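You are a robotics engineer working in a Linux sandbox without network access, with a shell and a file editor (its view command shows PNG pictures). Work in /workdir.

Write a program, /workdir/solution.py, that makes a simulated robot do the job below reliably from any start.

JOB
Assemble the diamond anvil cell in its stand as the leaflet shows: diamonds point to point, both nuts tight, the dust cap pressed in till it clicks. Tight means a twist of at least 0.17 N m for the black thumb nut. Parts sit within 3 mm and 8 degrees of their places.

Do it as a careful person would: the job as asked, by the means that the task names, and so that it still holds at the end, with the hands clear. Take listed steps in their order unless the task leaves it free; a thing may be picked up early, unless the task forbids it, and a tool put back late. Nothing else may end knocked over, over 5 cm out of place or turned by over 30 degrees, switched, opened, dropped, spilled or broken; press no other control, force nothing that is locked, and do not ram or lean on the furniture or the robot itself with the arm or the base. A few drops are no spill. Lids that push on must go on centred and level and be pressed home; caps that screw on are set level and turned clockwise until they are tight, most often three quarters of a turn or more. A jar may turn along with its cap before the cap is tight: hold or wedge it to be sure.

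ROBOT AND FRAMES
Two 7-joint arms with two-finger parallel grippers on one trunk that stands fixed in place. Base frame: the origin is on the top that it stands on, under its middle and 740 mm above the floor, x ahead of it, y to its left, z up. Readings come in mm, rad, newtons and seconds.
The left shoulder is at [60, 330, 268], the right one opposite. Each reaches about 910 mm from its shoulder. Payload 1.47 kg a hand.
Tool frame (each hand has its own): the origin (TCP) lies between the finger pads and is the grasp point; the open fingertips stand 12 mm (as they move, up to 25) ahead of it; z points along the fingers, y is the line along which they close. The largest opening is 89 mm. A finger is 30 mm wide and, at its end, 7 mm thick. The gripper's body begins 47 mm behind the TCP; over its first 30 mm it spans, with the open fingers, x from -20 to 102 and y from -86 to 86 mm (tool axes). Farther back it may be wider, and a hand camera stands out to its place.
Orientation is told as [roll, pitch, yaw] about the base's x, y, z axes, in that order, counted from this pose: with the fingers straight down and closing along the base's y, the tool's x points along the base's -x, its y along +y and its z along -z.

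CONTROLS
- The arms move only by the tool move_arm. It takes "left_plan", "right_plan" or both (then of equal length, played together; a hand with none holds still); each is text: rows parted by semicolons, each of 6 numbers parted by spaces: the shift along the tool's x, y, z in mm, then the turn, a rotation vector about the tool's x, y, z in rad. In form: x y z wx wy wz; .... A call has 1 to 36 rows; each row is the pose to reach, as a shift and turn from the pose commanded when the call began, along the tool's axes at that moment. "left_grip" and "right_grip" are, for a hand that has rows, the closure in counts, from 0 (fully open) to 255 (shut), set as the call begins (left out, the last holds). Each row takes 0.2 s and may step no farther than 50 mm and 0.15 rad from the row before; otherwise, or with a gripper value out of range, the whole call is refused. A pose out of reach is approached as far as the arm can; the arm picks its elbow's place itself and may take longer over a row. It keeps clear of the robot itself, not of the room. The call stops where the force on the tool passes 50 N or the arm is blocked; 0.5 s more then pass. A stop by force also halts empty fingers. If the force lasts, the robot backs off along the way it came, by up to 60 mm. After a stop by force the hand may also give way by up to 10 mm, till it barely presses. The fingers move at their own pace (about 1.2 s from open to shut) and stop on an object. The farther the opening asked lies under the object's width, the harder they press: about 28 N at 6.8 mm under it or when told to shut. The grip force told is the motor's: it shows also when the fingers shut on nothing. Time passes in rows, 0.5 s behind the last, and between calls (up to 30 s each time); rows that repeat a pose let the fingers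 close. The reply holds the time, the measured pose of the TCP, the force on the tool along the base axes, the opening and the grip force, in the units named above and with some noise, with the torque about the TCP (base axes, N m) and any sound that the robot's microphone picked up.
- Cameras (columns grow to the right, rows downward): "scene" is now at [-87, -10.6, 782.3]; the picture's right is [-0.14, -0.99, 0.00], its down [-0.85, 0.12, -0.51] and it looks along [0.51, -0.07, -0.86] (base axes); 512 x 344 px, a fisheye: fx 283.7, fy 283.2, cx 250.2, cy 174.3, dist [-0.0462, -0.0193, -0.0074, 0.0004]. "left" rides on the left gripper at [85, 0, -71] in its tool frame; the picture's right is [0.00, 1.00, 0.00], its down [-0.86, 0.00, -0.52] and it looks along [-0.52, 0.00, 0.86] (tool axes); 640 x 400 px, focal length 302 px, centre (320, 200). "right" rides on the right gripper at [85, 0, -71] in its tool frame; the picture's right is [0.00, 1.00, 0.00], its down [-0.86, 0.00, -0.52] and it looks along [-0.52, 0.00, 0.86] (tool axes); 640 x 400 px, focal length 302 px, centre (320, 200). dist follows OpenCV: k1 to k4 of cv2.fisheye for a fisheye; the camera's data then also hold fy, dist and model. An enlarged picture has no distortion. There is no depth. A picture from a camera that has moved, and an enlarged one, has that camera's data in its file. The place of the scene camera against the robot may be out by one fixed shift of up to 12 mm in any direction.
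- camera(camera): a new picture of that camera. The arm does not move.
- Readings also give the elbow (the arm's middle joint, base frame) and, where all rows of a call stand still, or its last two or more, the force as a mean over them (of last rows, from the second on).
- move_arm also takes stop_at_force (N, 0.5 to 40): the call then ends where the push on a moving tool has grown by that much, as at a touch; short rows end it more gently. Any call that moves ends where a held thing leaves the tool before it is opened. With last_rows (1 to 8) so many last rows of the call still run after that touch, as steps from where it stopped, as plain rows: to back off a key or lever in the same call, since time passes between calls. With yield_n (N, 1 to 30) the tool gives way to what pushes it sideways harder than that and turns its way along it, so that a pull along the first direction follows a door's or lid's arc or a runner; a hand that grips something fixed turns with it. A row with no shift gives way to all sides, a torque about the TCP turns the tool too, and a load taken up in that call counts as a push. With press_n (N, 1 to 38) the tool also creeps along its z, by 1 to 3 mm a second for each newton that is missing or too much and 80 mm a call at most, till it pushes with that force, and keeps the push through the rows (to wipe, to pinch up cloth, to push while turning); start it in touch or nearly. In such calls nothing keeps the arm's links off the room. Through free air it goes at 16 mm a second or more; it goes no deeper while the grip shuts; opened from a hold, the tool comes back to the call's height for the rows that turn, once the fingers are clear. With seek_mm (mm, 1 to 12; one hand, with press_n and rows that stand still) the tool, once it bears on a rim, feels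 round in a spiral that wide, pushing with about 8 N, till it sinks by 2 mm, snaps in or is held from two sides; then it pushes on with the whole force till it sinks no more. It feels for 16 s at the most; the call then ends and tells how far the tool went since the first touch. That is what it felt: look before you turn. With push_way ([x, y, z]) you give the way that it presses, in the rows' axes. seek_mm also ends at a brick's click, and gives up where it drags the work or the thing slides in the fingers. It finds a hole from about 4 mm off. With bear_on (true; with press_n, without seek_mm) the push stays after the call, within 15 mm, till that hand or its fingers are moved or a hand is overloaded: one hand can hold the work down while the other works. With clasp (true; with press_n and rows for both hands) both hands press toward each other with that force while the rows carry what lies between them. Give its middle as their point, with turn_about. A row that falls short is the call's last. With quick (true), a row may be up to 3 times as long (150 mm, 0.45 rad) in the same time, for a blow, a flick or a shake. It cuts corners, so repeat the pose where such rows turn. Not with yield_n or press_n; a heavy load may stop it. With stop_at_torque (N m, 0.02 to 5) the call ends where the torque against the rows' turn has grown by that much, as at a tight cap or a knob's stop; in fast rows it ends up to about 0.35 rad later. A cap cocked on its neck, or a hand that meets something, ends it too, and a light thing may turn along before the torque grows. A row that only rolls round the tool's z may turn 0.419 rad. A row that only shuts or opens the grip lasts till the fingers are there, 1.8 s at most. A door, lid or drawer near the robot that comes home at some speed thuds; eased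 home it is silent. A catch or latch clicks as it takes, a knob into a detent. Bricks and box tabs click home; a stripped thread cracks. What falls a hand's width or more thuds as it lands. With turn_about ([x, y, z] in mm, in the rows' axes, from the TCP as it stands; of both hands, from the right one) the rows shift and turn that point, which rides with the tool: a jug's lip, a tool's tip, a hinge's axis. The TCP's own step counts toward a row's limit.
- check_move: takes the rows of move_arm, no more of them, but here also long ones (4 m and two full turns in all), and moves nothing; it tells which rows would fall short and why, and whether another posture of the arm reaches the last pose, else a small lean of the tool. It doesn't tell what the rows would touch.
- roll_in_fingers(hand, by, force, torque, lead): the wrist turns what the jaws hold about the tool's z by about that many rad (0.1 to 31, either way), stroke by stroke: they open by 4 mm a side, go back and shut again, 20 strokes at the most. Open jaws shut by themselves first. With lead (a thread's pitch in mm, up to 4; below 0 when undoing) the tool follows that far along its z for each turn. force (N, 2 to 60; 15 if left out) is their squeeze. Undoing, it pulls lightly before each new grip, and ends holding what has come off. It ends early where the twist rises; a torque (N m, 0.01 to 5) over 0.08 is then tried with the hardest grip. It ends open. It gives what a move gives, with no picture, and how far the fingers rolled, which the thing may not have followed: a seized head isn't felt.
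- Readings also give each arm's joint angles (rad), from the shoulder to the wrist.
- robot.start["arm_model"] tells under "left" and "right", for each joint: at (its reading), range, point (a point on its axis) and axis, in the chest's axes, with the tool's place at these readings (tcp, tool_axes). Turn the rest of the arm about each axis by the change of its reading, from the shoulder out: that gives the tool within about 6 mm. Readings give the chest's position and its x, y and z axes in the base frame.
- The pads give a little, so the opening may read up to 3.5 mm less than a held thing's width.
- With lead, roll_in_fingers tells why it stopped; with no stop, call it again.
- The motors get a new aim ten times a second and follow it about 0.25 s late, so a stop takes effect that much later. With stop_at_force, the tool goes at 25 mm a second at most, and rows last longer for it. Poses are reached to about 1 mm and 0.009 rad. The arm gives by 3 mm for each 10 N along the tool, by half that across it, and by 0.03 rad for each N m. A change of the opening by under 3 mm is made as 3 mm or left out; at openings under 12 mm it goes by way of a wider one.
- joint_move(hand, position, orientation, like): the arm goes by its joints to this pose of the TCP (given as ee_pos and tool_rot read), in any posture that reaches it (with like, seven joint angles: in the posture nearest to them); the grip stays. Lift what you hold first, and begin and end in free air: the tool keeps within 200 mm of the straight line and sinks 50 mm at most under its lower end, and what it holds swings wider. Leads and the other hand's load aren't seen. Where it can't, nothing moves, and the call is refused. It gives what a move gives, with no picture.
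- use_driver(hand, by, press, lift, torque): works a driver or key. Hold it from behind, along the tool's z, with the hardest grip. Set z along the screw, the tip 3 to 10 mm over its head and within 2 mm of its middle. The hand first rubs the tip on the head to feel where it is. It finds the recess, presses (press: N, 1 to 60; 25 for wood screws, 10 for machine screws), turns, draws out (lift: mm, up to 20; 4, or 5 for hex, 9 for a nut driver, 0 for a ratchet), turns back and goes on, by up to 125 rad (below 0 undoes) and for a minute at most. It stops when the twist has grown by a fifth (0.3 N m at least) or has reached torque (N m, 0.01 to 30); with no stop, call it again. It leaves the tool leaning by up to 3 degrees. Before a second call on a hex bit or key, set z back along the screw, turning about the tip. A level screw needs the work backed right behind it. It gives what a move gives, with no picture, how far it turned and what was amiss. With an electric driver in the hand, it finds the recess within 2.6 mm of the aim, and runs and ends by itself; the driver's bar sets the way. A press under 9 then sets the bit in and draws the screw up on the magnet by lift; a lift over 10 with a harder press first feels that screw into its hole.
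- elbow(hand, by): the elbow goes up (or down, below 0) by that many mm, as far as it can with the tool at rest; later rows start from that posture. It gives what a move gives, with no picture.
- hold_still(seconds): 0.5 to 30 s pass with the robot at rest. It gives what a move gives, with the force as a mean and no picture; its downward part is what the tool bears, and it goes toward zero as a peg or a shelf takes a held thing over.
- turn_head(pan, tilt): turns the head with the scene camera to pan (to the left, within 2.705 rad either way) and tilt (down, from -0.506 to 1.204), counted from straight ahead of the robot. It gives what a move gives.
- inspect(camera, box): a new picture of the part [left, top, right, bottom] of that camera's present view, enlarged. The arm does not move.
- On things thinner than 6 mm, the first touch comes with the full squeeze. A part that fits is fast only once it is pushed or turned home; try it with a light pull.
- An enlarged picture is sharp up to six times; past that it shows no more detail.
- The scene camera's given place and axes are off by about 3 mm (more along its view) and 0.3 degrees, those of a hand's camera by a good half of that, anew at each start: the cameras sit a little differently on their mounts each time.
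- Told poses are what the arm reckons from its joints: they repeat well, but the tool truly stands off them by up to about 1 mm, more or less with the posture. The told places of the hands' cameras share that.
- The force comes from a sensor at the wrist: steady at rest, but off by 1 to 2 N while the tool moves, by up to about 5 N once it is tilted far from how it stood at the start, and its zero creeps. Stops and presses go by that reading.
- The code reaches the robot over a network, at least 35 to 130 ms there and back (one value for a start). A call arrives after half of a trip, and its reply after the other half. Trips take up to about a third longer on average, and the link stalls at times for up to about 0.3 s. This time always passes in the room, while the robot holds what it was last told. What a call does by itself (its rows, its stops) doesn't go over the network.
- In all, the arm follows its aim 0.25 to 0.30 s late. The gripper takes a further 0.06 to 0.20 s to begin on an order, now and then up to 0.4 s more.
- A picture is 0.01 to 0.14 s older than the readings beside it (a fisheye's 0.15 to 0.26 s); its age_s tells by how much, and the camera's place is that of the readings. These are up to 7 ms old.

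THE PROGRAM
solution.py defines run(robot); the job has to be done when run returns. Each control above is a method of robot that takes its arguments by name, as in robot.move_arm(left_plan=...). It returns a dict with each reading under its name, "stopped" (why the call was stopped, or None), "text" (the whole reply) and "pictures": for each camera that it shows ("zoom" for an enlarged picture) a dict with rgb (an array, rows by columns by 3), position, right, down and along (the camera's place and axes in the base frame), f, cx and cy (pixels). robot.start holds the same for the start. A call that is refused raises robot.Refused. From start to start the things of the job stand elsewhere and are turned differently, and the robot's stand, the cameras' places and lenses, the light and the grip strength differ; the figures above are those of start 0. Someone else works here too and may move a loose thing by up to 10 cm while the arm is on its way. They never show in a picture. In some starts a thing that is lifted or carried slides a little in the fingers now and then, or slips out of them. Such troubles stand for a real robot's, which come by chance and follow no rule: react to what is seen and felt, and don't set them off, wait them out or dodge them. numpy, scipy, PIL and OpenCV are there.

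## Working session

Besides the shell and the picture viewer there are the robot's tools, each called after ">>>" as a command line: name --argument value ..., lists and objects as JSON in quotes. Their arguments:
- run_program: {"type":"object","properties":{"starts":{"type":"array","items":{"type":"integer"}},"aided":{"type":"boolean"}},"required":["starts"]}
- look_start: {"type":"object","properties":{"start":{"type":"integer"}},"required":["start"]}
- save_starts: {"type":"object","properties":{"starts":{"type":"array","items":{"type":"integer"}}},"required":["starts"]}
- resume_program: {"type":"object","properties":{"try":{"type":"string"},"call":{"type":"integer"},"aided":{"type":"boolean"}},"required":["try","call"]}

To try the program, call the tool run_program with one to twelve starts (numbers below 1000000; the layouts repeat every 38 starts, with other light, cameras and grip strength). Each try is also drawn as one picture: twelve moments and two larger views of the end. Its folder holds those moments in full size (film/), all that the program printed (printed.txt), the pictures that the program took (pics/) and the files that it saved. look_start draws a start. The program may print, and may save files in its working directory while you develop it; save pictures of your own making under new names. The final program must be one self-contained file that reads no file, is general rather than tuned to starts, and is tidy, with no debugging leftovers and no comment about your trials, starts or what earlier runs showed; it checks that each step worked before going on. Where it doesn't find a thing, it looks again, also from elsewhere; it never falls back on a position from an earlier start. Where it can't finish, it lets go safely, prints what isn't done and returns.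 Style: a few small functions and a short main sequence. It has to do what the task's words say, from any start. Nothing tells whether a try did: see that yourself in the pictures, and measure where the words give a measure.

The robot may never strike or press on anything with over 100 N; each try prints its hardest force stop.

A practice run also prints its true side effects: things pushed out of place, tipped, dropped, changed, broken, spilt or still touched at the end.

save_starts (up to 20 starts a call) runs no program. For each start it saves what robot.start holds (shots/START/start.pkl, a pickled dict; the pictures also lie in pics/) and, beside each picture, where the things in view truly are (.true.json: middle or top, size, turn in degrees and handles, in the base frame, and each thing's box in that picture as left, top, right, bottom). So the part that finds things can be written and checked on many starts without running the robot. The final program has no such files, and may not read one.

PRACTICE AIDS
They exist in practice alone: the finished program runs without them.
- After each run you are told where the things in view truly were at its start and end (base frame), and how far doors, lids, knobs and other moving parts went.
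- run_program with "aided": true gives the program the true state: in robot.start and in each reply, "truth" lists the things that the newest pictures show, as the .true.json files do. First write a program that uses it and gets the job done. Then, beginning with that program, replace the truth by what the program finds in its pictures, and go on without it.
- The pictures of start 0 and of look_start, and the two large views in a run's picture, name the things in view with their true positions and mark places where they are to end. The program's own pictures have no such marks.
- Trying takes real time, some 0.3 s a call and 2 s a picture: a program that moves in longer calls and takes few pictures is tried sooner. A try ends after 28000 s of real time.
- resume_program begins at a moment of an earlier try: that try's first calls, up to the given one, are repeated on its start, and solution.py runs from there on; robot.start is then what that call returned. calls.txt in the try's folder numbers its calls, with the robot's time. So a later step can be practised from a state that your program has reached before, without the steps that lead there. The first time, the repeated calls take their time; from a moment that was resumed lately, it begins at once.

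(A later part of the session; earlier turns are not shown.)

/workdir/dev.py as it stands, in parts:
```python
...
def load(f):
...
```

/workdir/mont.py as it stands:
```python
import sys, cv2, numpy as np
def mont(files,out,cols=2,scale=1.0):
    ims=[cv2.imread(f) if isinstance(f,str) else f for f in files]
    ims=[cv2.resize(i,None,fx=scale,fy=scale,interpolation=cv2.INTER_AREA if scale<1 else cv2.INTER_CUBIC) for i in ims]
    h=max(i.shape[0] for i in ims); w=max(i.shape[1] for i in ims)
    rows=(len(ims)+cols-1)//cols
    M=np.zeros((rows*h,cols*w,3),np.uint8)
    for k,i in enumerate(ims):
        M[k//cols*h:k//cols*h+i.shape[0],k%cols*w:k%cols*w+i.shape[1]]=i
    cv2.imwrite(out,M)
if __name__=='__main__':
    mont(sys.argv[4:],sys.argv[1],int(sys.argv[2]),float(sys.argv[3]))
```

```bash
cd /workdir && cat devlib.py dev.py ed.py lg kv.py mk.sh
```

```text
import pickle,time,sys,traceback
np.set_printoptions(precision=1, suppress=True, linewidth=170)
LOG=[]; OUT=open('log.txt','w'); SPY=None; T0=time.time()
def say(*a): print(*a,file=OUT,flush=True)
_print=print
def print(*a,**k):
    if k: _print(*a,**k)
    else: say('!!',*a); _print(*[str(x)[:150] for x in a])
def extras(r): return {k:v for k,v in r.items() if v is not None and not k.startswith(('left','right','truth','pict','text','chest','head','stopped in','stops so far','hardest')) and k!='t'}
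class Spy:
    def __init__(s,robot): s.robot=robot; s.start=robot.start; s.Refused=robot.Refused; s.truth=robot.start.get('truth',[]); s.n=0; s.t=0
    def __getattr__(s,k):
        f=getattr(s.robot,k)
        def g(**kw):
            r=f(**kw); s.n+=1; s.last=r; s.t=r.get('t',s.t)
            if r.get('pictures'): s.truth=r.get('truth',s.truth)
            o={a:b for a,b in kw.items() if 'plan' not in a and 'grip' not in a and a!='push_way'}
            if k=='check_move':
                if 'fall short' in r['text']: say('      no:',r['text'][:140].replace('\n',' '))
            elif k not in('camera','inspect') and (extras(r) or o):
                h=kw.get('hand') or ('left' if 'left_plan' in kw else 'right'); e=extras(r)
                if 'changed by as much' in e.get('stopped',''): e['stopped']='touch'
                say('      #%d'%s.n,k,o,r[h+'_ee_pos'],'F',r[h+'_force'],'w',r[h+'_gripper_width'],e)
            return r
        return g
def keep(tag,views,**kw):
    LOG.append(tag); pickle.dump(dict(tag=tag,truth=SPY.truth,views=[dict(png=cv2.imencode('.png',v.rgb.astype('u1'))[1],clear=cv2.imencode('.png',v.clear)[1],f=v.f,middle=v.middle,told=v.told,camera=v.camera,white=v.arm.white,blk=pk(v.blockers)) for v in views],**kw),open('k_%03d_%s.pkl'%(len(LOG),tag.replace(' ','_')),'wb'))
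    return len(LOG)
def nm(s): return [k for k,v in globals().items() if v is s and k.isupper()][0]
def pk(things): return [(nm(t.solid),t.pose) for t in things]
def show(T): return '%s t%.0f h%.0f'%(T[:3,3],np.degrees(tilt(T)),np.degrees(heading(T[:3,2] if .05<tilt(T)<3.1 else T[:3,0])))
def vs_truth(solid,T):
    w=KINDS[solid].name.split()[0 if solid in PLATENS else -1]; c=apply(T,(0,0,38 if solid is STUDDED else 6 if solid is DRILLED else 1 if solid is ANVIL else 0))
    t=min([t for t in SPY.truth if w in t['name'] and 'size' in t and 'board' not in t['name'] and 'leaflet' not in t['name']],key=lambda t:norm(c-t['centre']),default=None)
    return 'err %s true t%d'%(c-t['centre'],t['tilt']) if t else ''
def around(owner,name):
    def deco(f):
        old=owner[name] if isinstance(owner,dict) else getattr(owner,name)
        new=lambda *a,**k:f(old,*a,**k)
        if isinstance(owner,dict): owner[name]=new
        else: setattr(owner,name,new)
    return deco
G=globals(); SEEN=[]
@around(G,'convincing')
def _(old,m,views):
    r=old(m,views); SEEN.append((m,r,views)); return r
def seen(): return ' '.join('%s:%.0f/%.2f%s'%(nm(m.solid),m.score,m.share,'' if r else 'x') for m,r,_ in SEEN)
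@around(G,'examine')
def _(old,bench,solids,point,expected=None):
    SEEN.clear(); r=old(bench,solids,point,expected)
    n=keep('ex',SEEN[0][2],point=point,expected=expected,matches=[(nm(m.solid),m.pose) for m,_,_ in SEEN],found=r and pk([r])[0])
    say('  examine k%d'%n,point,'->',r and '%s %s %s'%(nm(r.solid),show(r.pose),vs_truth(r.solid,r.pose)),'|',seen()); return r
@around(G,'check_hold')
def _(old,bench,arm):
    SEEN.clear(); a=arm.load.pose
    try: return old(bench,arm)
    finally:
        b=arm.load.pose; n=SEEN and keep('held',SEEN[0][2],hand=arm.pose,before=a,after=b,solid=nm(arm.load.solid),width=arm.opening)
        say('  in hand k%s'%n,b[:3,3]-a[:3,3],np.degrees(rotvec(b@inv(a))),vs_truth(arm.load.solid,arm.pose@b),seen())
@around(G,'follow_stand')
def _(old,bench,views):
    a=bench.stand; n=keep('stand',views,stand=a,done=len(bench.done)); old(bench,views); say('  stand k%d'%n,bench.stand[:3,3]-a[:3,3],'%.2f'%np.degrees(rotvec(bench.stand@inv(a))[2]))
@around(Bench,'look_round')
def _(old,bench):
    v=old(bench); say('look round k%d'%keep('over',v,things=pk(bench.boards+bench.scenery+bench.loose),stand=bench.stand,done=len(bench.done))); return v
@around(G,'calibrate')
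def _(old,bench,arm):
    old(bench,arm); say('mount',arm.name,arm.mount[:3,3],rotvec(arm.mount)*1000,show(bench.stand))
@around(Bench,'choose')
def _(old,bench,options,*a):
    t=time.process_time(); o=old(bench,options,*a); who=sys._getframe(2).f_code.co_name
    if who!='look' or o.cost>8:
        d=' hold phi %.0f at %s w%.0f direct %s'%(180-np.degrees(tilt(o.detail[0].pose)),inv(o.detail[0].pose)[:3,3],o.detail[0].width,o.detail[1]) if who=='pick_up' else ''
        say('   ',who,o.arm.name,'cost %.1f'%o.cost,o.pose[:3,3],'lean',np.degrees(lean_and_yaw(o.pose)[0][:2]),'yaw %.0f'%np.degrees(lean_and_yaw(o.pose)[1]),d,'%.0fs'%(time.process_time()-t))
    return o
@around(G,'advance')
def _(old,bench):
    say('== step',len(bench.done),nm(bench.step.solid),'call',SPY.n,'t',SPY.t,'real %.0f cpu %.0f'%(time.time()-T0,time.process_time()))
    pickle.dump(dict(boards=pk(bench.boards),scenery=pk(bench.scenery),loose=pk(bench.loose),done=len(bench.done),stand=bench.stand,arms=[(a.mount,a.white) for a in bench.arms]),open('state_%04d.pkl'%SPY.n,'wb'))
    return old(bench)
@around(G,'run')
def _(old,robot):
    global SPY
    SPY=Spy(robot)
    try: old(SPY)
    except Exception: say(traceback.format_exc()); raise
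    say('end t',SPY.t,'real %.0f cpu %.0f'%(time.time()-T0,time.process_time()))
import glob,pickle,time,sys
from types import SimpleNamespace as NS
for _f in sorted(glob.glob('/workdir/src/[a-z]_*.py')): exec(compile(open(_f).read(),_f,'exec'))
from mont import mont
np.set_printoptions(precision=2,suppress=True,linewidth=160)
def draw(view,items=(),col=(0,255,0),gamma=.7,scale=1):
    im=(255*(view.rgb[:,:,::-1]/255)**gamma).astype('u1').copy()
    im=cv2.resize(im,None,fx=scale,fy=scale,interpolation=cv2.INTER_CUBIC)
    for solid,T in items:
        E=view.edges(solid,T)
        if len(E):
          for p in view.project(apply(T,E))[:,1::2].reshape(-1,2):
            cv2.circle(im,tuple(np.round(((p+.5)*scale-.5)*16).astype(int)),10,col,-1,cv2.LINE_AA,4)
    return im
def load(f):
    d=pickle.load(open(f,'rb')); vs=[]
    for w in d['views']:
        v=View.__new__(View); cam=w.pop('camera'); v.__dict__.update(w); v.arm=NS(mount=inv(v.told)@cam,white=w.get('white')); v.rgb=cv2.imdecode(w['png'],1).astype(np.float32); v.blockers=unpk(w.get('blk',[])); vs.append(v)
        if 'clear' in w: v.clear=cv2.imdecode(w['clear'],0)
        else:
            v.clear=np.pad(np.ones(np.subtract(v.rgb.shape[:2], 8), np.uint8), 4)
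            if 'over' in d['tag']:
                for s in SIDES: cv2.fillConvexPoly(v.clear,np.array([(320+s*a,b) for a,b in((122,248),(155,248),(290,400),(130,400),(105,320))],'i4'),0)
    d['views']=vs; d['file']=f
    return d
def loads(pattern): return [load(f) for f in sorted(glob.glob(pattern))]
def show(T): return '%s %s'%(T[:3,3],np.degrees(rotvec(T)))
def things(pattern='runs/015*'):
    M=pickle.load(open('mounts.pkl','rb')); out=[]
    for d in loads(pattern+'/k_*thing.pkl'):
        if len(d['views'])<2: continue
        d['run']=d['file'].split('/')[1]; n=d['thing']['name']; d['kind']=n.split()[0 if 'platen' in n else -1]
        for v in d['views']: v.arm.mount=M[d['run'],d['hand']][0]
        out.append(d)
    return out
def overs():
    D=loads('runs/015*/k_*over*'); M=pickle.load(open('mounts.pkl','rb')); out={}; W={}
    for l,r in zip(D[::2],D[1::2]):
        run=l['file'].split('/')[1]
        for d in (l,r):
            W[run,d['tag'][5:]]=w=np.median([v.plan(np.array([200,-50,0.]),100,4)[0] for v in d['views']],(0,1,2))
            for v in d['views']: v.arm.mount=M[run,d['tag'][5:]][0]; v.arm.white=w
        out[run]=(l['views']+r['views'],r['truth'])
    return out,W

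def unpk(l): return [Thing(globals()[n],T) for n,T in l]
def K(run,n): return load(glob.glob('/workdir/runs/%s/k_%03d_*'%(run,n))[0])
def nm(s): return [k for k,v in globals().items() if v is s and k.isupper() and len(k)>2][0]
def sub(p,a,b,n=1):
    p=__import__('glob').glob('/workdir/src/%s_*'%p)[0] if len(p)==1 else p
    s=open(p).read(); assert a in s,(p,a); open(p,'w').write(s.replace(a,b) if n==0 else s.replace(a,b,n))
#!/bin/bash
sed -n "/$2/,\$p" /workdir/runs/$1/log.txt | sed -E "s/move_arm //; s/stop_at_force/sf/; s/ +/ /g; s/; the commanded.*//; s/,? ?'(hardest press|stops so far)[^}]*//; s/\{\}//g; s/(right|left) hand would fall short: [^(]*//; s/'stopped': //; s/the (right|left) tool went since the first touch/went/" | awk '/^ no:/{n++; if(n>1) next} !/^ no:/{if(n>1) print " (" n " no)"; n=0} {print}' | cut -c1-${W:-170}
# usage: kv.py run n1 n2 ... : draws kept views with what was found
from dev import *
ims=[]
for n in sys.argv[2:]:
    d=K(sys.argv[1],int(n)); it=[]
    if d['tag']=='ex': it=[(t.solid,t.pose) for t in unpk([d['found']] if d['found'] else d['matches'][:1] if len(d['matches'])<3 else [])]
    if d['tag']=='held': it=[(globals()[d['solid']],d['hand']@d['after'])]
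    for v in d['views']:
        im=draw(v,it,gamma=.6); ims.append(im if d['tag']=='over' else im[:,110:530])
mont(ims,'v/a.png',3 if d['tag']=='over' else 4,.85)
#!/bin/bash
# usage: mk.sh [extra files]: core sources + extras -> solution.py
cd /workdir; cat src/[a-z]_*.py "$@" > solution.py; python3 -m py_compile solution.py
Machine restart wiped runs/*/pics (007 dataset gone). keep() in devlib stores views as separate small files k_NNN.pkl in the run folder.
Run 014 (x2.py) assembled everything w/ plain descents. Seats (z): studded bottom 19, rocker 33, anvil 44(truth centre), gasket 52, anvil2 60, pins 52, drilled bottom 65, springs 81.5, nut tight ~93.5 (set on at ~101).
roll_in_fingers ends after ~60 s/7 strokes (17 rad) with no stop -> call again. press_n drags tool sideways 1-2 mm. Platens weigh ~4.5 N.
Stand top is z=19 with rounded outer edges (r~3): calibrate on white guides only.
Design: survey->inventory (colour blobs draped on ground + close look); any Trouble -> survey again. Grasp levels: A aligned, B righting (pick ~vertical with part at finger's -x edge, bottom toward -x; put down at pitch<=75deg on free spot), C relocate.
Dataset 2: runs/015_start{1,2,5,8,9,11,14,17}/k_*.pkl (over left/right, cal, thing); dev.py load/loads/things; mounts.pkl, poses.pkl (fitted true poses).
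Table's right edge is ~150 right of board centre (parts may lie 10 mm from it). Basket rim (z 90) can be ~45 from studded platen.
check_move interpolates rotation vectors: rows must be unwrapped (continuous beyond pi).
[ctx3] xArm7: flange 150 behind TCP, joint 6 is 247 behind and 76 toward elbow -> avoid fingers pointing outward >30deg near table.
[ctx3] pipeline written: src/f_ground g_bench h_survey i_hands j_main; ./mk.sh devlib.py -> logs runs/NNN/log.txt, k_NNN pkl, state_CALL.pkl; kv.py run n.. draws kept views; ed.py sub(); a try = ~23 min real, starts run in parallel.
```

```bash
cd /workdir && ls runs | tail -12; ls runs/017_start17 | head -30; tail -c 1500 runs/017_start17/printed.txt; sed -n 1,5p runs/017_start17/calls.txt; python3 -c "
import pickle
s=pickle.load(open('shots/0/start.pkl','rb'))
import pprint
pprint.pprint(s['arm_model'])
"
```

```text
015_start11
015_start14
015_start17
015_start2
015_start5
015_start8
015_start9
016_start15
017_start1
017_start15
017_start17
017_start2
calls.txt
film
film.png
k_001_over.pkl
k_002_ex.pkl
k_003_ex.pkl
k_004_ex.pkl
k_005_ex.pkl
k_006_over.pkl
k_007_over.pkl
k_008_ex.pkl
k_009_ex.pkl
k_010_ex.pkl
k_011_ex.pkl
k_012_ex.pkl
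k_013_ex.pkl
k_014_ex.pkl
k_015_ex.pkl
k_016_ex.pkl
k_017_ex.pkl
k_018_held.pkl
k_019_stand.pkl
k_020_ex.pkl
k_021_ex.pkl
k_022_over.pkl
k_023_ex.pkl
k_024_ex.pkl
k_025_over.pkl
k_026_ex.pkl
k_027_ex.pkl
studded platen: the right arm fell short
studded platen: the right arm fell short
studded platen: the right arm fell short
studded platen: the right arm stopped in row 3 (right hand): the force on the tool passed its limit at 62 N (the readings are from after the stop); th
studded platen: the right arm fell short
brass rocker: the right arm fell short
brass rocker: the right arm stopped in row 9 (right hand): the arm was blocked (upper arm on something outside); the commanded pose is now the measure
brass rocker: the fingers did not close on it
drilled platen: it is not in sight
drilled platen: the fingers met something on the way down
drilled platen: the fingers met something on the way down
drilled platen: the right arm fell short
drilled platen: the right arm stopped in row 2 (right hand): the held thing left the tool; the commanded pose is now the measured one
drilled platen: it is not in sight
Not done: drilled platen
Not done: spring stack
Not done: spring stack
Not done: thumb nut
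Not done: thumb nut
Not done: dust cap
1 6.0 s move_arm
2 12.0 s move_arm
3 12.1 s camera
4 13.9 s move_arm
5 14.0 s camera
{'left': {'at': [0.64455, -0.1384, 0.06754, 2.0265, 0.01065, 1.25123, -2.43107],
          'axis': [[0.0, 0.0, -1.0],
                   [0.6008, 0.7994, 0.0],
                   [0.1102, -0.0828, -0.9905],
                   [0.6529, 0.7574, 0.0093],
                   [-0.7214, 0.6181, 0.3123],
                   [0.6504, 0.7596, -0.0007],
                   [-0.0009, 0.0018, 1.0]],
          'point': [[60.0, 330.0, 0.0],
                    [60.0, 330.0, 0.0],
                    [27.7, 354.3, 290.2],
                    [67.0, 320.3, 297.5],
                    [332.0, 92.3, 264.1],
                    [332.0, 92.3, 264.1],
                    [389.8, 42.6, 167.2]],
          'range': [[-3.05433, 3.05433],
                    [-2.02458, 2.05949],
                    [-3.05433, 3.05433],
                    [-0.05236, 3.15905],
                    [-3.05433, 3.05433],
                    [-1.65806, 3.10669],
                    [-3.05433, 3.05433]],
          'slides': [False, False, False, False, False, False, False],
          'tcp': [390.0, 42.4, 17.4],
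          'tool_axes': [[-1.0, -0.0024, -0.0009],
                        [-0.0024, 1.0, -0.0018],
                        [0.0009, -0.0018, -1.0]]},
 'right': {'at': [-1.16274,
                  -0.2878,
                  0.80111,
                  2.13593,
                  0.21921,
                  1.21649,
                  2.68187],
           'axis': [[0.0, 0.0, 1.0],
                    [0.9179, 0.3968, 0.0],
                    [-0.1126, 0.2605, 0.9589],
                    [0.3656, 0.9082, -0.2038],
                    [0.8406, -0.4162, -0.3467],
                    [0.4438, 0.8961, 0.0002],
                    [0.0004, 0.0, -1.0]],
           'point': [[60.0, -330.0, 0.0],
                     [60.0, -330.0, 0.0],
                     [27.0, -253.7, 281.0],
                     [75.5, -270.9, 291.4],
                     [394.4, -410.0, 243.6],
                     [394.4, -410.0, 243.6],
                     [462.5, -443.7, 146.6]],
           'range': [[-3.05433, 3.05433],
                     [-2.02458, 2.05949],
                     [-3.05433, 3.05433],
                     [-0.05236, 3.15905],
                     [-3.05433, 3.05433],
                     [-1.65806, 3.10669],
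                     [-3.05433, 3.05433]],
           'slides': [False, False, False, False, False, False, False],
           'tcp': [462.6, -443.7, -3.2],
           'tool_axes': [[-1.0, 0.0001, -0.0004],
                         [0.0001, 1.0, 0.0],
                         [0.0004, 0.0, -1.0]]}}
```

```bash
cd /workdir && W=190 ./lg 017_start17 'look round' | head -150
```

```text
look round k1
mount right [-0.1 -2.1 4.1] [-2.7 2.8 2. ] [374.4 -76.6 -0. ] t0 h-75
mount left [-0.8 -2.2 2.5] [-1.2 0.9 -2.9] [374.3 -76.4 -0. ] t0 h-75
 examine k2 [387.5 90. 8. ] -> STUDDED [385.7 89.2 7.8] t0 h140 err [-0.3 0.3 -0.2] true t0 | STUDDED:390/0.78 DRILLED:247/0.72
 examine k3 [225. 172.5 8. ] -> DRILLED [226.5 172.5 5.3] t8 h176 err [-0.4 -0.5 0.2] true t8 | STUDDED:80/0.43x DRILLED:313/0.83
 examine k4 [ 381.9 -213.5 38. ] -> PIN [ 382. -213.3 37.7] t0 h-0 err [-0. -0.3 -0.3] true t0 | PIN:75/0.87
 examine k5 [ 378.6 -261.4 38. ] -> PIN [ 378.8 -261.1 38.2] t0 h0 err [-0.2 -0.1 0.2] true t0 | PIN:77/0.88
!! studded platen: the right arm fell short
!! studded platen: the right arm fell short
look round k6
!! studded platen: the right arm fell short
 #88  [250.3, -425.7, 163.8] F [0.1, -4.2, 13.8] w 88.1 {'stopped in row 3 (right hand): the force on the tool passed its limit at 62 N (the readings are from after the stop)
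!! studded platen: the right arm stopped in row 3 (right hand): the force on the tool passed its limit at 62 N (the readings are from after the stop)
 #89  [327.0, -500.9, 311.1] F [0.0, -0.3, 0.0] w 88.8 
!! studded platen: the right arm fell short
 #90  [329.7, -499.6, 319.9] F [0.3, 0.2, 0.1] w 88.8 
 #91  [395.9, 136.9, 299.0] F [-0.4, 0.2, -0.2] w 88.8 
 #93  [286.6, 86.8, 300.4] F [-0.1, 0.1, 0.1] w 88.8 
 #95  [286.2, 13.8, 300.2] F [-0.4, 0.0, -0.3] w 88.8 
 #97  [330.3, 330.0, 278.7] F [-0.1, 0.1, -0.2] w 88.8 
 #98  [416.2, -232.6, 299.9] F [0.2, -0.2, 0.1] w 88.8 
 #100  [286.1, -213.6, 299.9] F [0.5, 0.0, -0.1] w 88.8 
 #102  [233.0, -174.3, 300.5] F [0.6, -0.1, 0.0] w 88.8 
look round k7
 #105  [265.8, -393.5, 146.1] F [0.3, -0.2, -0.2] w 88.8 
 #108  [227.4, -377.0, 147.1] F [0.3, 0.2, -0.1] w 88.8 
 examine k8 [ 238 -404 7] -> CAP [ 239.4 -398.6 9.3] t90 h-97 err [-0.6 0.4 0.3] true t90 | CAP:78/0.69 ROCKER:-11/0.31x GASKET:-73/0.24x SPRING:-18/0.29x NUT:-49/0.24x ANVIL:3/0.37x
 #111  [213.1, -168.2, 146.7] F [0.1, -0.1, -0.4] w 88.8 
 #114  [239.9, -201.9, 146.8] F [0.5, 0.0, 0.0] w 88.8 
 examine k9 [ 210 -198 7] -> ROCKER [ 210.8 -196.3 10.3] t32 h176 err [-0.2 -0.3 0.3] true t32 | CAP:3/0.37x ROCKER:157/0.76 GASKET:-50/0.26x SPRING:-4/0.33x NUT:-10/0.33x ANVIL:13/0.41x
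 #117  [275.5, -223.3, 153.5] F [0.4, 0.1, -0.3] w 88.8 
 #120  [288.4, -263.6, 152.7] F [0.0, 0.0, -0.2] w 88.8 
 examine k10 [ 262 -250 14] -> GASKET [ 263.4 -249. 15.2] t0 h-1 err [ 0.4 -0. 0.2] true t0 | CAP:10/0.41x ROCKER:25/0.42x GASKET:303/0.80 SPRING:18/0.41x NUT:-5/0.34x ANVIL:10/0.39x
 #123  [444.1, -202.5, 147.2] F [0.2, 0.1, -0.1] w 88.8 
 #126  [453.3, -245.0, 146.3] F [0.2, -0.3, 0.0] w 88.8 
 examine k11 [ 428 -228 7] -> SPRING [ 427.9 -228.4 4.5] t0 h-0 err [-0.1 -0.4 -0.5] true t0 | CAP:20/0.43x ROCKER:-5/0.33x GASKET:-26/0.31x SPRING:132/0.78 NUT:-37/0.25x ANVIL:17/0.43x
 #129  [397.4, -290.1, 153.8] F [0.4, -0.1, -0.4] w 88.8 
 #132  [396.8, -333.8, 153.4] F [0.4, -0.1, -0.2] w 88.8 
 examine k12 [ 376 -312 14] -> NUT [ 375.7 -309. 15.8] t1 h-0 err [-0.3 -0. -0.2] true t0 | CAP:-3/0.34x ROCKER:16/0.40x GASKET:-15/0.33x SPRING:1/0.36x NUT:192/0.77 ANVIL:13/0.44x
 #135  [443.8, -299.2, 146.4] F [0.1, -0.2, -0.3] w 88.8 
 #138  [442.1, -341.9, 146.7] F [0.3, 0.1, -0.3] w 88.8 
 examine k13 [ 422 -320 7] -> SPRING [ 421.4 -319.1 7.7] t90 h175 err [ 0.4 -0.1 0.7] true t90 | CAP:8/0.39x ROCKER:29/0.52x GASKET:16/0.42x SPRING:106/0.81 NUT:21/0.43x ANVIL:52/0.60x
 #141  [413.7, -382.5, 146.3] F [0.0, 0.1, -0.2] w 88.8 
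 #144  [402.7, -423.5, 146.6] F [0.3, 0.0, -0.1] w 88.8 
 examine k14 [ 388 -398 7] -> NUT [ 389.1 -393.3 11. ] t53 h-94 err [ 0.1 -0.3 0. ] true t53 | CAP:8/0.38x ROCKER:17/0.41x GASKET:34/0.40x SPRING:32/0.51x NUT:187/0.82 ANVIL:24/0.47
 #147  [337.9, -232.8, 153.6] F [0.2, 0.0, -0.3] w 88.8 
 #150  [347.2, -274.5, 154.1] F [0.0, 0.0, -0.1] w 88.8 
 examine k15 [ 322 -258 14] -> ANVIL [ 323. -257.1 19.2] t179 h180 err [ 0. -0.1 0.2] true t180 | CAP:9/0.39x ROCKER:1/0.35x GASKET:-25/0.29x SPRING:2/0.49x NUT:-32/0.28x ANVIL:67/0.66
 #153  [343.6, -128.8, 146.9] F [0.0, -0.2, -0.1] w 88.8 
 #156  [365.0, -167.1, 146.2] F [-0.1, 0.1, -0.2] w 88.8 
 examine k16 [ 336 -158 7] -> ANVIL [ 336.3 -159.8 9. ] t163 h-39 err [-0.4 0. 0.1] true t163 | CAP:14/0.42x ROCKER:-17/0.27x GASKET:-8/0.32x SPRING:3/0.36x NUT:-15/0.31x ANVIL:110/0.91
== step 0 STUDDED call 157 t 321.3 real 374 cpu 74
 #158  [330.1, -500.0, 320.0] F [0.2, 0.0, 0.0] w 88.8 
 #160  [415.7, 91.9, 147.9] F [-0.1, 0.2, -0.2] w 88.8 
 #163  [388.3, 59.5, 147.7] F [0.2, 0.2, -0.2] w 88.8 
 examine k17 [385.7 89.2 7.8] -> STUDDED [385.6 89.2 7.9] t0 h141 err [-0.4 0.2 -0.1] true t0 | STUDDED:424/0.82 STUDDED:424/0.82
 pick_up left cost 0.1 [385.6 89.2 36.3] lean [0. 0.1] yaw 141 hold phi 0 at [ 0. 0. 28.3] w48 direct True 0s
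 #166  [385.2, 89.0, 85.8] F [0.1, 0.1, 0.0] w 54.1 
 #167  [386.0, 89.1, 56.5] F [-0.1, 0.2, -0.2] w 54.1 
 #168 {'sf': 5} [385.5, 89.8, 36.2] F [0.3, 0.0, 0.0] w 54.1 
 #169  [385.7, 89.8, 36.3] F [-0.1, -0.1, 0.0] w 47.9 
 #170  [385.6, 90.0, 60.9] F [0.1, 0.2, -4.2] w 47.9 
 insert left cost 0.1 [373.9 -76.4 47.4] lean [0.1 0.2] yaw 105 0s
 #172  [363.1, -38.7, 194.2] F [0.2, 0.1, -4.2] w 47.9 
 in hand k18 [-0.1 -0.3 -0.2] [-0.1 -0. 0.1] err [ 0.3 0.2 -0. ] true t1 STUDDED:150/0.75
 stand k19 [ 0.5 0.3 -0. ] -0.11
 insert left cost 0.1 [374.1 -76.2 47.2] lean [0.1 0.1] yaw 105 0s
 #176  [373.3, -75.7, 62.9] F [0.2, 0.2, -4.1] w 47.9 
 #177 {'sf': 4} [374.1, -76.2, 47.6] F [0.0, 0.6, -2.0] w 47.9 {'touch'}
 #178  [374.1, -76.2, 47.5] F [0.2, 0.0, -0.1] w 54.1 
 #179  [373.7, -76.5, 67.5] F [0.1, 0.1, 0.0] w 54.1 
== step 0 STUDDED call 179 t 361.7 real 434 cpu 75
 #180  [330.4, 330.6, 279.4] F [-0.1, 0.1, 0.0] w 54.1 
 #182  [378.7, -46.0, 159.5] F [0.2, -0.1, 0.0] w 88.8 
 #185  [403.9, -82.1, 158.6] F [0.1, 0.1, 0.0] w 88.8 
 examine k20 [374.3 -76.3 19.3] -> STUDDED [374.1 -76.6 19.2] t0 h105 err [ 0.1 -0.5 0.2] true t0 | STUDDED:437/0.83 STUDDED:437/0.83
== step 1 ROCKER call 186 t 373.9 real 447 cpu 76
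 #188  [213.8, -166.2, 149.6] F [0.2, 0.2, -0.5] w 88.8 
 #191  [240.8, -200.1, 149.9] F [-0.2, -0.2, 0.0] w 88.8 
 examine k21 [ 210.8 -196.3 10.3] -> ROCKER [ 210.9 -196.4 10.1] t32 h176 err [-0.1 -0.4 0.1] true t32 | ROCKER:174/0.81 ROCKER:174/0.80
 no: (row 4: joint 2, 4 at its end (1 is at the shoulder); short by 89.0 mm and 0.0 rad; no clear posture reac
 (12 no)
 pick_up right cost 4.6 [ 199.4 -198.1 36.8] lean [-11.3 -43.8] yaw 144 hold phi 15 at [-12.3 0. 26.5] w22 direct True 6s
 #206  [193.3, -208.9, 104.4] F [0.5, -0.3, 0.8] w 28.1 
!! brass rocker: the right arm fell short
 #207  [239.2, -306.5, 259.3] F [0.4, -0.4, 0.2] w 28.1 {'stopped in row 9 (right hand): the arm was blocked (upper arm on something outside)
!! brass rocker: the right arm stopped in row 9 (right hand): the arm was blocked (upper arm on something outside)
 #208  [329.5, -500.8, 319.2] F [-0.1, 0.1, -0.1] w 28.1 {'the right upper arm leant on something, up to 12 N': ''}
 #209  [363.9, 153.3, 292.6] F [0.0, 0.1, -0.1] w 88.8 
 #211  [253.7, 105.4, 300.1] F [-0.1, 0.2, -0.1] w 88.8 
 #213  [304.5, 45.6, 300.6] F [0.1, 0.2, -0.1] w 88.8 
 #215  [330.0, 330.4, 279.5] F [0.0, 0.1, 0.1] w 88.8 
 #216  [382.8, -214.9, 293.0] F [0.2, 0.1, 0.0] w 88.8 
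 #218  [253.8, -195.2, 300.6] F [0.1, -0.2, -0.2] w 88.8 
 #220  [216.0, -206.6, 300.1] F [0.2, 0.3, -0.1] w 88.8 
look round k22
 #223  [239.9, -195.1, 146.4] F [0.4, 0.0, -0.3] w 88.8 
 #226  [205.6, -167.5, 146.3] F [0.3, 0.0, -0.1] w 88.8 
 examine k23 [ 210 -198 7] -> ROCKER [ 211.2 -196.4 10.3] t32 h176 err [ 0.2 -0.4 0.3] true t32 | CAP:4/0.37x ROCKER:164/0.78 GASKET:-30/0.29x SPRING:-14/0.30x NUT:-2/0.34x ANVIL:0/0.35x
== step 1 ROCKER call 227 t 437.4 real 523 cpu 92
 #229  [240.6, -192.8, 150.4] F [0.0, 0.1, -0.4] w 88.8 
 #232  [206.3, -166.1, 149.5] F [0.2, -0.2, -0.4] w 88.8 
 examine k24 [ 211.2 -196.4 10.3] -> ROCKER [ 211. -196.4 10.3] t32 h176 err [ 0. -0.4 0.3] true t32 | ROCKER:157/0.76 ROCKER:150/0.74
 no: (row 6: joint 2, 4 at its end (1 is at the shoulder); short by 36.0 mm and 0.0 rad; no clear posture r
 (14 no)
 pick_up right cost 4.9 [ 194.9 -196.8 34.5] lean [-15.1 -22.6] yaw -128 hold phi 15 at [ 9.3 0. 27.5] w22 direct True 6s
 #249  [177.9, -182.3, 78.6] F [0.8, -0.2, 0.0] w 28.4 
 #250  [187.9, -191.1, 52.2] F [1.0, -0.5, 0.4] w 28.4 
 #251 {'sf': 5} [194.5, -197.1, 34.7] F [0.1, -0.9, 0.3] w 28.4 
 #252  [194.5, -196.7, 34.9] F [0.9, -0.3, 0.0] w 0.0 
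 #253  [194.5, -196.7, 34.9] F [0.8, -0.5, 0.1] w 5.9 
 #254  [194.8, -197.0, 54.1] F [0.9, -0.2, 0.2] w 5.9 
!! brass rocker: the fingers did not close on it
 #255  [329.2, -500.3, 320.2] F [0.5, 0.0, -0.3] w 5.9 
 #256  [398.4, 92.2, 299.7] F [-0.1, 0.2, -0.4] w 88.8 
 #258  [288.1, 42.8, 300.2] F [0.2, 0.3, 0.0] w 88.8 
 #260  [242.8, 11.5, 300.2] F [0.1, 0.2, -0.4] w 88.8 
 #262  [329.9, 330.5, 280.5] F [0.1, 0.1, -0.2] w 88.8 
 #263  [418.4, -276.6, 300.5] F [0.4, 0.0, -0.4] w 88.8 
 #265  [288.5, -257.5, 299.9] F [0.2, -0.1, -0.2] w 88.8 
 #267  [276.8, -170.9, 299.7] F [0.3, 0.1, -0.1] w 88.8 
look round k25
 #270  [181.5, -186.0, 146.5] F [0.3, 0.1, -0.3] w 88.8 
 #273  [143.5, -165.3, 146.6] F [0.2, -0.1, 0.0] w 88.8 
 examine k26 [ 152 -194 7] -> ROCKER [ 153.6 -193.6 5.9] t0 h-0 err [-0.4 -0.6 -0.1] true t0 | CAP:13/0.41x ROCKER:229/0.91 GASKET:-50/0.28x SPRING:-1/0.35x NUT:-20/0.30x ANVIL:12/0.41x
== step 1 ROCKER call 274 t 511.0 real 610 cpu 107
 #276  [182.5, -186.3, 145.7] F [0.5, -0.2, -0.1] w 88.8 
 #279  [145.4, -165.1, 145.4] F [0.3, 0.2, -0.2] w 88.8 
 examine k27 [ 153.6 -193.6 5.9] -> ROCKER [ 153.7 -193.3 6.2] t0 h0 err [-0.3 -0.3 0.2] true t0 | ROCKER:229/0.91 ROCKER:229/0.91
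 no: (row 4: joint 2, 4 at its end (1 is at the shoulder); short by 23.0 mm and 0.0 rad; another posture of th
 (18 no)
 pick_up right cost 4.2 [ 155.7 -198.1 33.9] lean [-13.8 -5.8] yaw 113 hold phi 15 at [-12.3 0. 25.5] w22 direct True 5s
 #300  [155.9, -198.2, 83.8] F [0.4, -0.1, 0.0] w 28.1 
 #301  [155.9, -198.3, 54.1] F [0.5, -0.3, 0.0] w 28.1 
 #302 {'sf': 5} [155.5, -198.3, 34.0] F [0.5, -0.4, -0.2] w 28.1 
 #303  [155.5, -198.3, 34.0] F [0.3, -0.3, 0.0] w 22.1 
 #304  [155.7, -198.8, 58.9] F [0.7, -0.1, -0.5] w 22.1 
 insert right cost 3.5 [375.5 -81.9 60.8] lean [-14.6 -4.2] yaw 105 0s
 #306  [364.0, -37.8, 194.2] F [-0.1, -0.2, -0.7] w 22.1 
 in hand k28 [ 0.1 -0.1 0.3] [-0.1 0.1 -0. ] err [-0.3 0.1 0.4] true t15 ROCKER:110/0.91
 stand k29 [0.1 0.2 0. ] 0.32
 insert right cost 3.6 [375.4 -81.6 61.1] lean [-14.5 -4.3] yaw 105 0s
 #310  [375.2, -81.7, 74.8] F [0.6, -0.1, -0.1] w 22.1 
 #311 {'sf': 4} [375.3, -81.4, 61.0] F [0.2, -0.3, 0.6] w 22.1 {'touch'}
 #312  [375.3, -81.4, 61.0] F [0.6, -0.2, 0.1] w 28.1 
 #313  [375.3, -81.8, 81.3] F [0.8, 0.1, 0.2] w 28.1 
== step 1 ROCKER call 313 t 558.2 real 671 cpu 115
 #315  [403.8, -78.1, 172.6] F [0.2, 0.2, -0.3] w 88.8 
 #318  [374.4, -46.9, 172.0] F [0.3, 0.2, -0.2] w 88.8 
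 examine k30 [374.1 -76.5 32.9] -> ROCKER [374.2 -76.2 33.6] t0 h106 err [ 0.2 -0.2 0.6] true t0 | ROCKER:161/0.83 ROCKER:162/0.84
```

```bash
cd /workdir && W=170 ./lg 017_start17 'examine k30' | grep -v -E '^ #[0-9]+  \[' | head -120
```

```text
 examine k30 [374.1 -76.5 32.9] -> ROCKER [374.2 -76.2 33.6] t0 h106 err [ 0.2 -0.2 0.6] true t0 | ROCKER:161/0.83 ROCKER:162/0.84
== step 2 ANVIL call 319 t 566.2 real 680 cpu 116
 examine k31 [ 336.3 -159.8 9. ] -> ANVIL [ 336.4 -159.8 9.1] t163 h-40 err [-0.3 0.1 0.2] true t163 | ANVIL:107/0.88 ANVIL:106/0.88
 pick_up right cost 27.9 [ 323. -164.2 33.5] lean [-10.9 -13.2] yaw 50 hold phi 180 at [-12. 0. 25.5] w16 direct False 2s
 #329 {'sf': 5} [323.5, -163.9, 33.0] F [0.4, 0.0, 0.1] w 22.1 
 no: (row 5: the arm would meet the robot's body; short by 11.0 mm and 0.157 rad; another posture of the arm r
 (2 no)
 set_down right cost 13.8 [ 216.5 -109.4 26.7] lean [-72.4 -19.4] yaw 105 0s
 #336 {'sf': 4} [216.3, -109.0, 32.0] F [2.0, -0.7, 1.8] w 15.8 {'touch'}
== step 2 ANVIL call 338 t 604.7 real 724 cpu 120
 examine k32 [ 221.8 -129.6 14.5] -> ANVIL [ 223.2 -122.6 8.4] t90 h-83 err [ 0.3 -0.6 0.4] true t90 | ANVIL:93/0.87 ANVIL:-45/0.12x
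 no: (row 10: the arm would meet the robot's body; short by 16.0 mm and 0.0 rad; another posture of the arm r
 pick_up right cost 11.2 [ 224.3 -132.5 31.9] lean [0. 0.] yaw 97 hold phi 90 at [-10. 0. 23.5] w16 direct False 4s
 #349 {'sf': 5} [224.3, -132.2, 31.5] F [-0.2, 0.2, -0.1] w 22.1 
 set_down right cost 3.3 [ 214.5 -113.7 26.2] lean [-60.6 -35. ] yaw 120 0s
 #354 {'sf': 4} [214.4, -113.3, 31.0] F [1.9, -0.8, 0.5] w 15.5 
 #355 {'sf': 3} [214.8, -113.6, 26.8] F [1.7, -0.5, 1.3] w 15.5 {'touch'}
== step 2 ANVIL call 357 t 645.1 real 772 cpu 125
 examine k33 [ 224.3 -130.1 9.5] -> ANVIL [ 223.9 -130.6 6.5] t0 h-0 err [-0.1 -0.6 -0.5] true t0 | ANVIL:138/0.85 ANVIL:-2/0.34x
 pick_up right cost 0.1 [ 223.9 -130.6 32. ] lean [-0. 0.] yaw -134 hold phi 0 at [ 0. 0. 25.5] w16 direct True 1s
 #367 {'sf': 5} [224.2, -130.5, 31.9] F [0.3, 0.5, -0.2] w 22.1 
 insert right cost 0.1 [374.1 -76.3 68.4] lean [-0.2 0.1] yaw -75 0s
 in hand k34 [ 0.6 -0.4 -0.3] [-0.2 0.1 0. ] err [-0.1 -0. -0.3] true t1 ANVIL:61/0.90
 stand k35 [ 0. -0. -0.] -0.01
 insert right cost 0.2 [374.7 -76.8 68. ] lean [-0.3 0.3] yaw -75 0s
 #376 {'sf': 4} [374.7, -76.6, 67.9] F [0.0, 0.4, 0.3] w 15.8 {'touch'}
== step 2 ANVIL call 378 t 678.6 real 812 cpu 127
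 examine k36 [374.2 -76.5 42.9] -> ANVIL [374.5 -76.8 42.8] t0 h-1 err [ 0.5 -0.8 -0.2] true t0 | ANVIL:118/0.80 ANVIL:116/0.79
== step 3 GASKET call 384 t 687.7 real 821 cpu 128
 examine k37 [ 263.4 -249. 15.2] -> GASKET [ 263.5 -249.6 15. ] t1 h-3 err [ 0.5 -0.6 -0. ] true t0 | GASKET:167/0.60 GASKET:157/0.59
 pick_up right cost 0.2 [ 263.5 -249.6 37.1] lean [-0. 0.] yaw -152 hold phi 0 at [ 0. 0. 22.1] w24 direct True 1s
 #394 {'sf': 5} [263.3, -250.0, 36.9] F [0.3, 0.3, -0.2] w 30.0 
 insert right cost 0.1 [374.2 -77. 73.9] lean [-0.2 0.2] yaw -90 0s
 in hand k38 [ 0.2 -0.2 -0. ] [-0. -0.1 0. ] err [-0.1 -0.2 0.1] true t0 GASKET:123/0.82
 stand k39 [-0.2 -0.2 0. ] -0.01
 insert right cost 0.1 [374.2 -77.3 73.8] lean [-0.1 0.2] yaw -90 0s
 #403 {'sf': 4} [374.8, -77.2, 74.1] F [0.1, 0.2, 0.5] w 23.1 {'touch'}
== step 3 GASKET call 405 t 722.3 real 867 cpu 131
 examine k40 [374.4 -76.6 52.2] -> GASKET [374.8 -77. 52.1] t180 h180 err [-0.2 -1. 0.1] true t0 | GASKET:325/0.83 GASKET:325/0.83
== step 4 ANVIL call 411 t 731.0 real 877 cpu 133
 examine k41 [ 323. -257.1 19.2] -> ANVIL [ 323. -257.4 18.9] t180 h180 err [ 0. -0.4 -0.1] true t180 | ANVIL:112/0.87 ANVIL:115/0.88
 pick_up right cost 0.2 [ 323. -257.4 44.4] lean [-0. 0.] yaw -171 hold phi 0 at [ 0. 0. 25.5] w16 direct True 1s
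 #421 {'sf': 5} [323.1, -257.3, 44.8] F [0.3, 0.4, 0.3] w 21.4 
 insert right cost 0.1 [374. -76.9 86.9] lean [0.1 0. ] yaw -75 0s
 in hand k42 [ 0.5 -0.2 -0.3] [ 0. -0.1 0. ] err [ 0. 0.1 -0. ] true t180 ANVIL:49/0.94
 stand k43 [ 0.2 0.3 -0. ] -0.02
 insert right cost 0.2 [374.5 -77.1 86.6] lean [0.2 0. ] yaw -75 0s
 #430 {'sf': 4} [373.7, -76.8, 86.9] F [0.5, 0.8, 0.3] w 15.5 {'touch'}
== step 4 ANVIL call 432 t 765.9 real 920 cpu 135
 examine k44 [373.2 -76.2 61.3] -> ANVIL [373.6 -77. 61.4] t179 h180 err [-0.4 -0. -0.6] true t180 | ANVIL:108/0.85 ANVIL:106/0.86
== step 5 PIN call 438 t 774.8 real 930 cpu 136
 examine k45 [ 382. -213.3 37.7] -> PIN [ 382.3 -213.4 38.3] t0 h-0 err [ 0.3 -0.4 0.3] true t0 | PIN:70/0.83 PIN:70/0.83
 pick_up right cost 0.4 [ 382.3 -213.4 81.5] lean [-0. 0.] yaw -167 hold phi 0 at [ 0. 0. 43.2] w8 direct True 1s
 #448 {'sf': 5} [382.3, -213.4, 81.6] F [0.5, 0.3, 0.0] w 13.5 
 insert right cost 0.4 [394.4 -88.1 95.1] lean [-0. -0.2] yaw -135 0s
 in hand k46 [-0. -0.1 0.2] [0.1 0.3 0. ] err [ 0.4 -0.2 0.3] true t1 PIN:37/0.88
 stand k47 [-0. -0.1 -0. ] -0.03
 insert right cost 0.3 [394.5 -88.1 95.2] lean [-0.3 -0.1] yaw -135 0s
 #457 {'sf': 4} [395.1, -87.7, 95.4] F [0.2, 0.3, 0.4] w 7.6 {'touch'}
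== step 5 PIN call 459 t 807.9 real 971 cpu 138
 examine k48 [395. -87.7 52.2] -> PIN [394.9 -88.2 52.5] t0 h-135 err [-0.1 -0.2 0.5] true t0 | PIN:81/0.88 PIN:82/0.88
== step 6 PIN call 465 t 815.1 real 978 cpu 138
 examine k49 [ 378.8 -261.1 38.2] -> PIN [ 379.1 -261.3 38.5] t0 h0 err [ 0.1 -0.3 0.5] true t0 | PIN:69/0.83 PIN:69/0.83
 pick_up right cost 0.3 [ 379.1 -261.3 81.7] lean [0. 0.] yaw -173 hold phi 0 at [ 0. 0. 43.2] w8 direct True 1s
 #475 {'sf': 5} [378.5, -261.4, 81.5] F [0.4, 0.2, 0.0] w 13.9 
 insert right cost 0.3 [353.6 -65.3 95.1] lean [ 0.2 -0.1] yaw -135 0s
 in hand k50 [-0.1 -0.3 0.3] [0.5 0.2 0. ] err [-0.3 0.2 -0.3] true t1 PIN:37/0.83
 stand k51 [-0. 0. 0.] 0.01
 insert right cost 0.1 [353.7 -65. 95.4] lean [-0.3 -0.3] yaw -135 0s
 #484 {'sf': 4} [353.9, -65.4, 95.6] F [0.4, 1.0, 0.1] w 7.9 {'touch'}
== step 6 PIN call 486 t 847.4 real 1016 cpu 140
 examine k52 [353.8 -65.5 52.1] -> PIN [353.7 -65.5 52. ] t0 h-135 err [-0.3 -0.5 0. ] true t0 | PIN:44/0.64 PIN:76/0.86
== step 7 DRILLED call 492 t 854.4 real 1024 cpu 140
 examine k53 [226.5 172.5 5.3] -> DRILLED [226.1 172.5 5.3] t8 h176 err [-0.7 -0.5 0.2] true t8 | DRILLED:346/0.88 DRILLED:346/0.88
 pick_up left cost 0.2 [222.6 172.7 30.3] lean [-0.6 -8. ] yaw 104 hold phi 0 at [ 0. 0. 25.3] w48 direct True 0s
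 #503 {'sf': 5} [222.8, 172.8, 30.1] F [-0.1, 0.4, -0.2] w 54.1 
 insert left cost 0.0 [374.1 -76.5 90.1] lean [-0.1 -0. ] yaw 105 0s
 in hand k54 [ 0.4 -0.2 0.1] [0.3 0. 0.1] err [ 0.2 -0.2 -0.1] true t1 DRILLED:139/0.89
 stand k55 [ 0.2 -0.1 -0. ] 0.07
 insert left cost 0.1 [374.1 -76.2 90.1] lean [-0.1 0.3] yaw 105 0s
 #512 {'sf': 4} [374.6, -76.5, 90.6] F [0.1, 0.6, -2.7] w 47.9 {'touch'}
== step 7 DRILLED call 514 t 893.6 real 1077 cpu 141
 examine k56 [374.6 -76.9 65.4] -> None | DRILLED:303/0.87 DRILLED:303/0.87
!! drilled platen: it is not in sight
look round k57
 examine k58 [ 350. -112.5 0. ] -> None | STUDDED:-16/0.26x DRILLED:0/0.00x
 examine k59 [ 370. -157.5 0. ] -> None | STUDDED:-70/0.26x DRILLED:-36/0.26x
 examine k60 [280. 67.5 0. ] -> DRILLED [280.1 70.4 -8.7] t1 h177 err [-93.9 146.5 -73.7] true t0 | STUDDED:-12/0.32x DRILLED:35/0.56
== step 7 DRILLED call 554 t 965.4 real 1153 cpu 150
 examine k61 [280.1 70.4 -8.7] -> DRILLED [279.3 68.9 -8.4] t3 h175 err [-94.5 145.1 -73.4] true t0 | DRILLED:33/0.54 DRILLED:27/0.49x
 pick_up left cost 31.7 [280. 69.9 16.9] lean [-2.2 1.5] yaw 175 hold phi 0 at [ 0. 0. 25.3] w48 direct True 1s
 #564 {'sf': 5} [280.5, 70.5, 31.7] F [0.5, 0.6, 0.4] w 54.1 {'touch'}
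!! drilled platen: the fingers met something on the way down
look round k62
 examine k63 [337.5 -72.5 0. ] -> None | STUDDED:-52/0.20x DRILLED:0/0.00x
 examine k64 [392.5 -37.5 0. ] -> DRILLED [397.2 -44.2 2. ] t5 h-113 err [ 23. 31.3 -63. ] true t0 | STUDDED:-3/0.34x DRILLED:74/0.67
== step 7 DRILLED call 589 t 1027.1 real 1217 cpu 158
 examine k65 [397.2 -44.2 2. ] -> DRILLED [393.7 -44.9 -3.9] t0 h105 err [ 19.7 31.1 -68.9] true t0 | DRILLED:119/0.98 DRILLED:67/0.65
 pick_up right cost 41.6 [389.4 -29. 19.6] lean [-43.3 -11.6] yaw 105 hold phi 45 at [-4.9 0. 28.3] w48 direct True 0s
 #599 {'sf': 5} [390.8, -29.8, 31.4] F [1.6, 3.0, 2.7] w 57.1 {'touch'}
!! drilled platen: the fingers met something on the way down
look round k66
 examine k67 [ 350. -115. 0.] -> DRILLED [ 354.9 -106. 4.7] t13 h-44 err [-18.2 -30. -60.4] true t0 | STUDDED:-24/0.17x DRILLED:36/0.56
== step 7 DRILLED call 619 t 1083.3 real 1290 cpu 164
 examine k68 [ 354.9 -106. 4.7] -> DRILLED [ 356.4 -106.2 9.1] t22 h-13 err [-15.4 -29.8 -56.3] true t0 | DRILLED:55/0.59 DRILLED:18/0.51x
 pick_up right cost 36.1 [ 367.6 -121.7 29. ] lean [20. 23.8] yaw 100 hold phi 15 at [-7.2 0. 26.6] w48 direct True 0s
!! drilled platen: the right arm fell short
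!! drilled platen: the right arm stopped in row 2 (right hand): the held thing left the tool
look round k69
 examine k70 [ 352.5 -125. 8. ] -> None | STUDDED:-21/0.30x DRILLED:6/0.37x
 examine k71 [335. -62.5 4. ] -> DRILLED [343.4 -59.7 4.8] t3 h105 err [-29.7 16.1 -60.2] true t0 | STUDDED:22/0.41x DRILLED:75/0.68
== step 7 DRILLED call 654 t 1149.2 real 1363 cpu 172
 examine k72 [343.4 -59.7 4.8] -> None | DRILLED:15/0.42x DRILLED:33/0.50x
!! drilled platen: it is not in sight
!! Not done: drilled platen
!! Not done: spring stack
!! Not done: spring stack
!! Not done: thumb nut
!! Not done: thumb nut
!! Not done: dust cap
```

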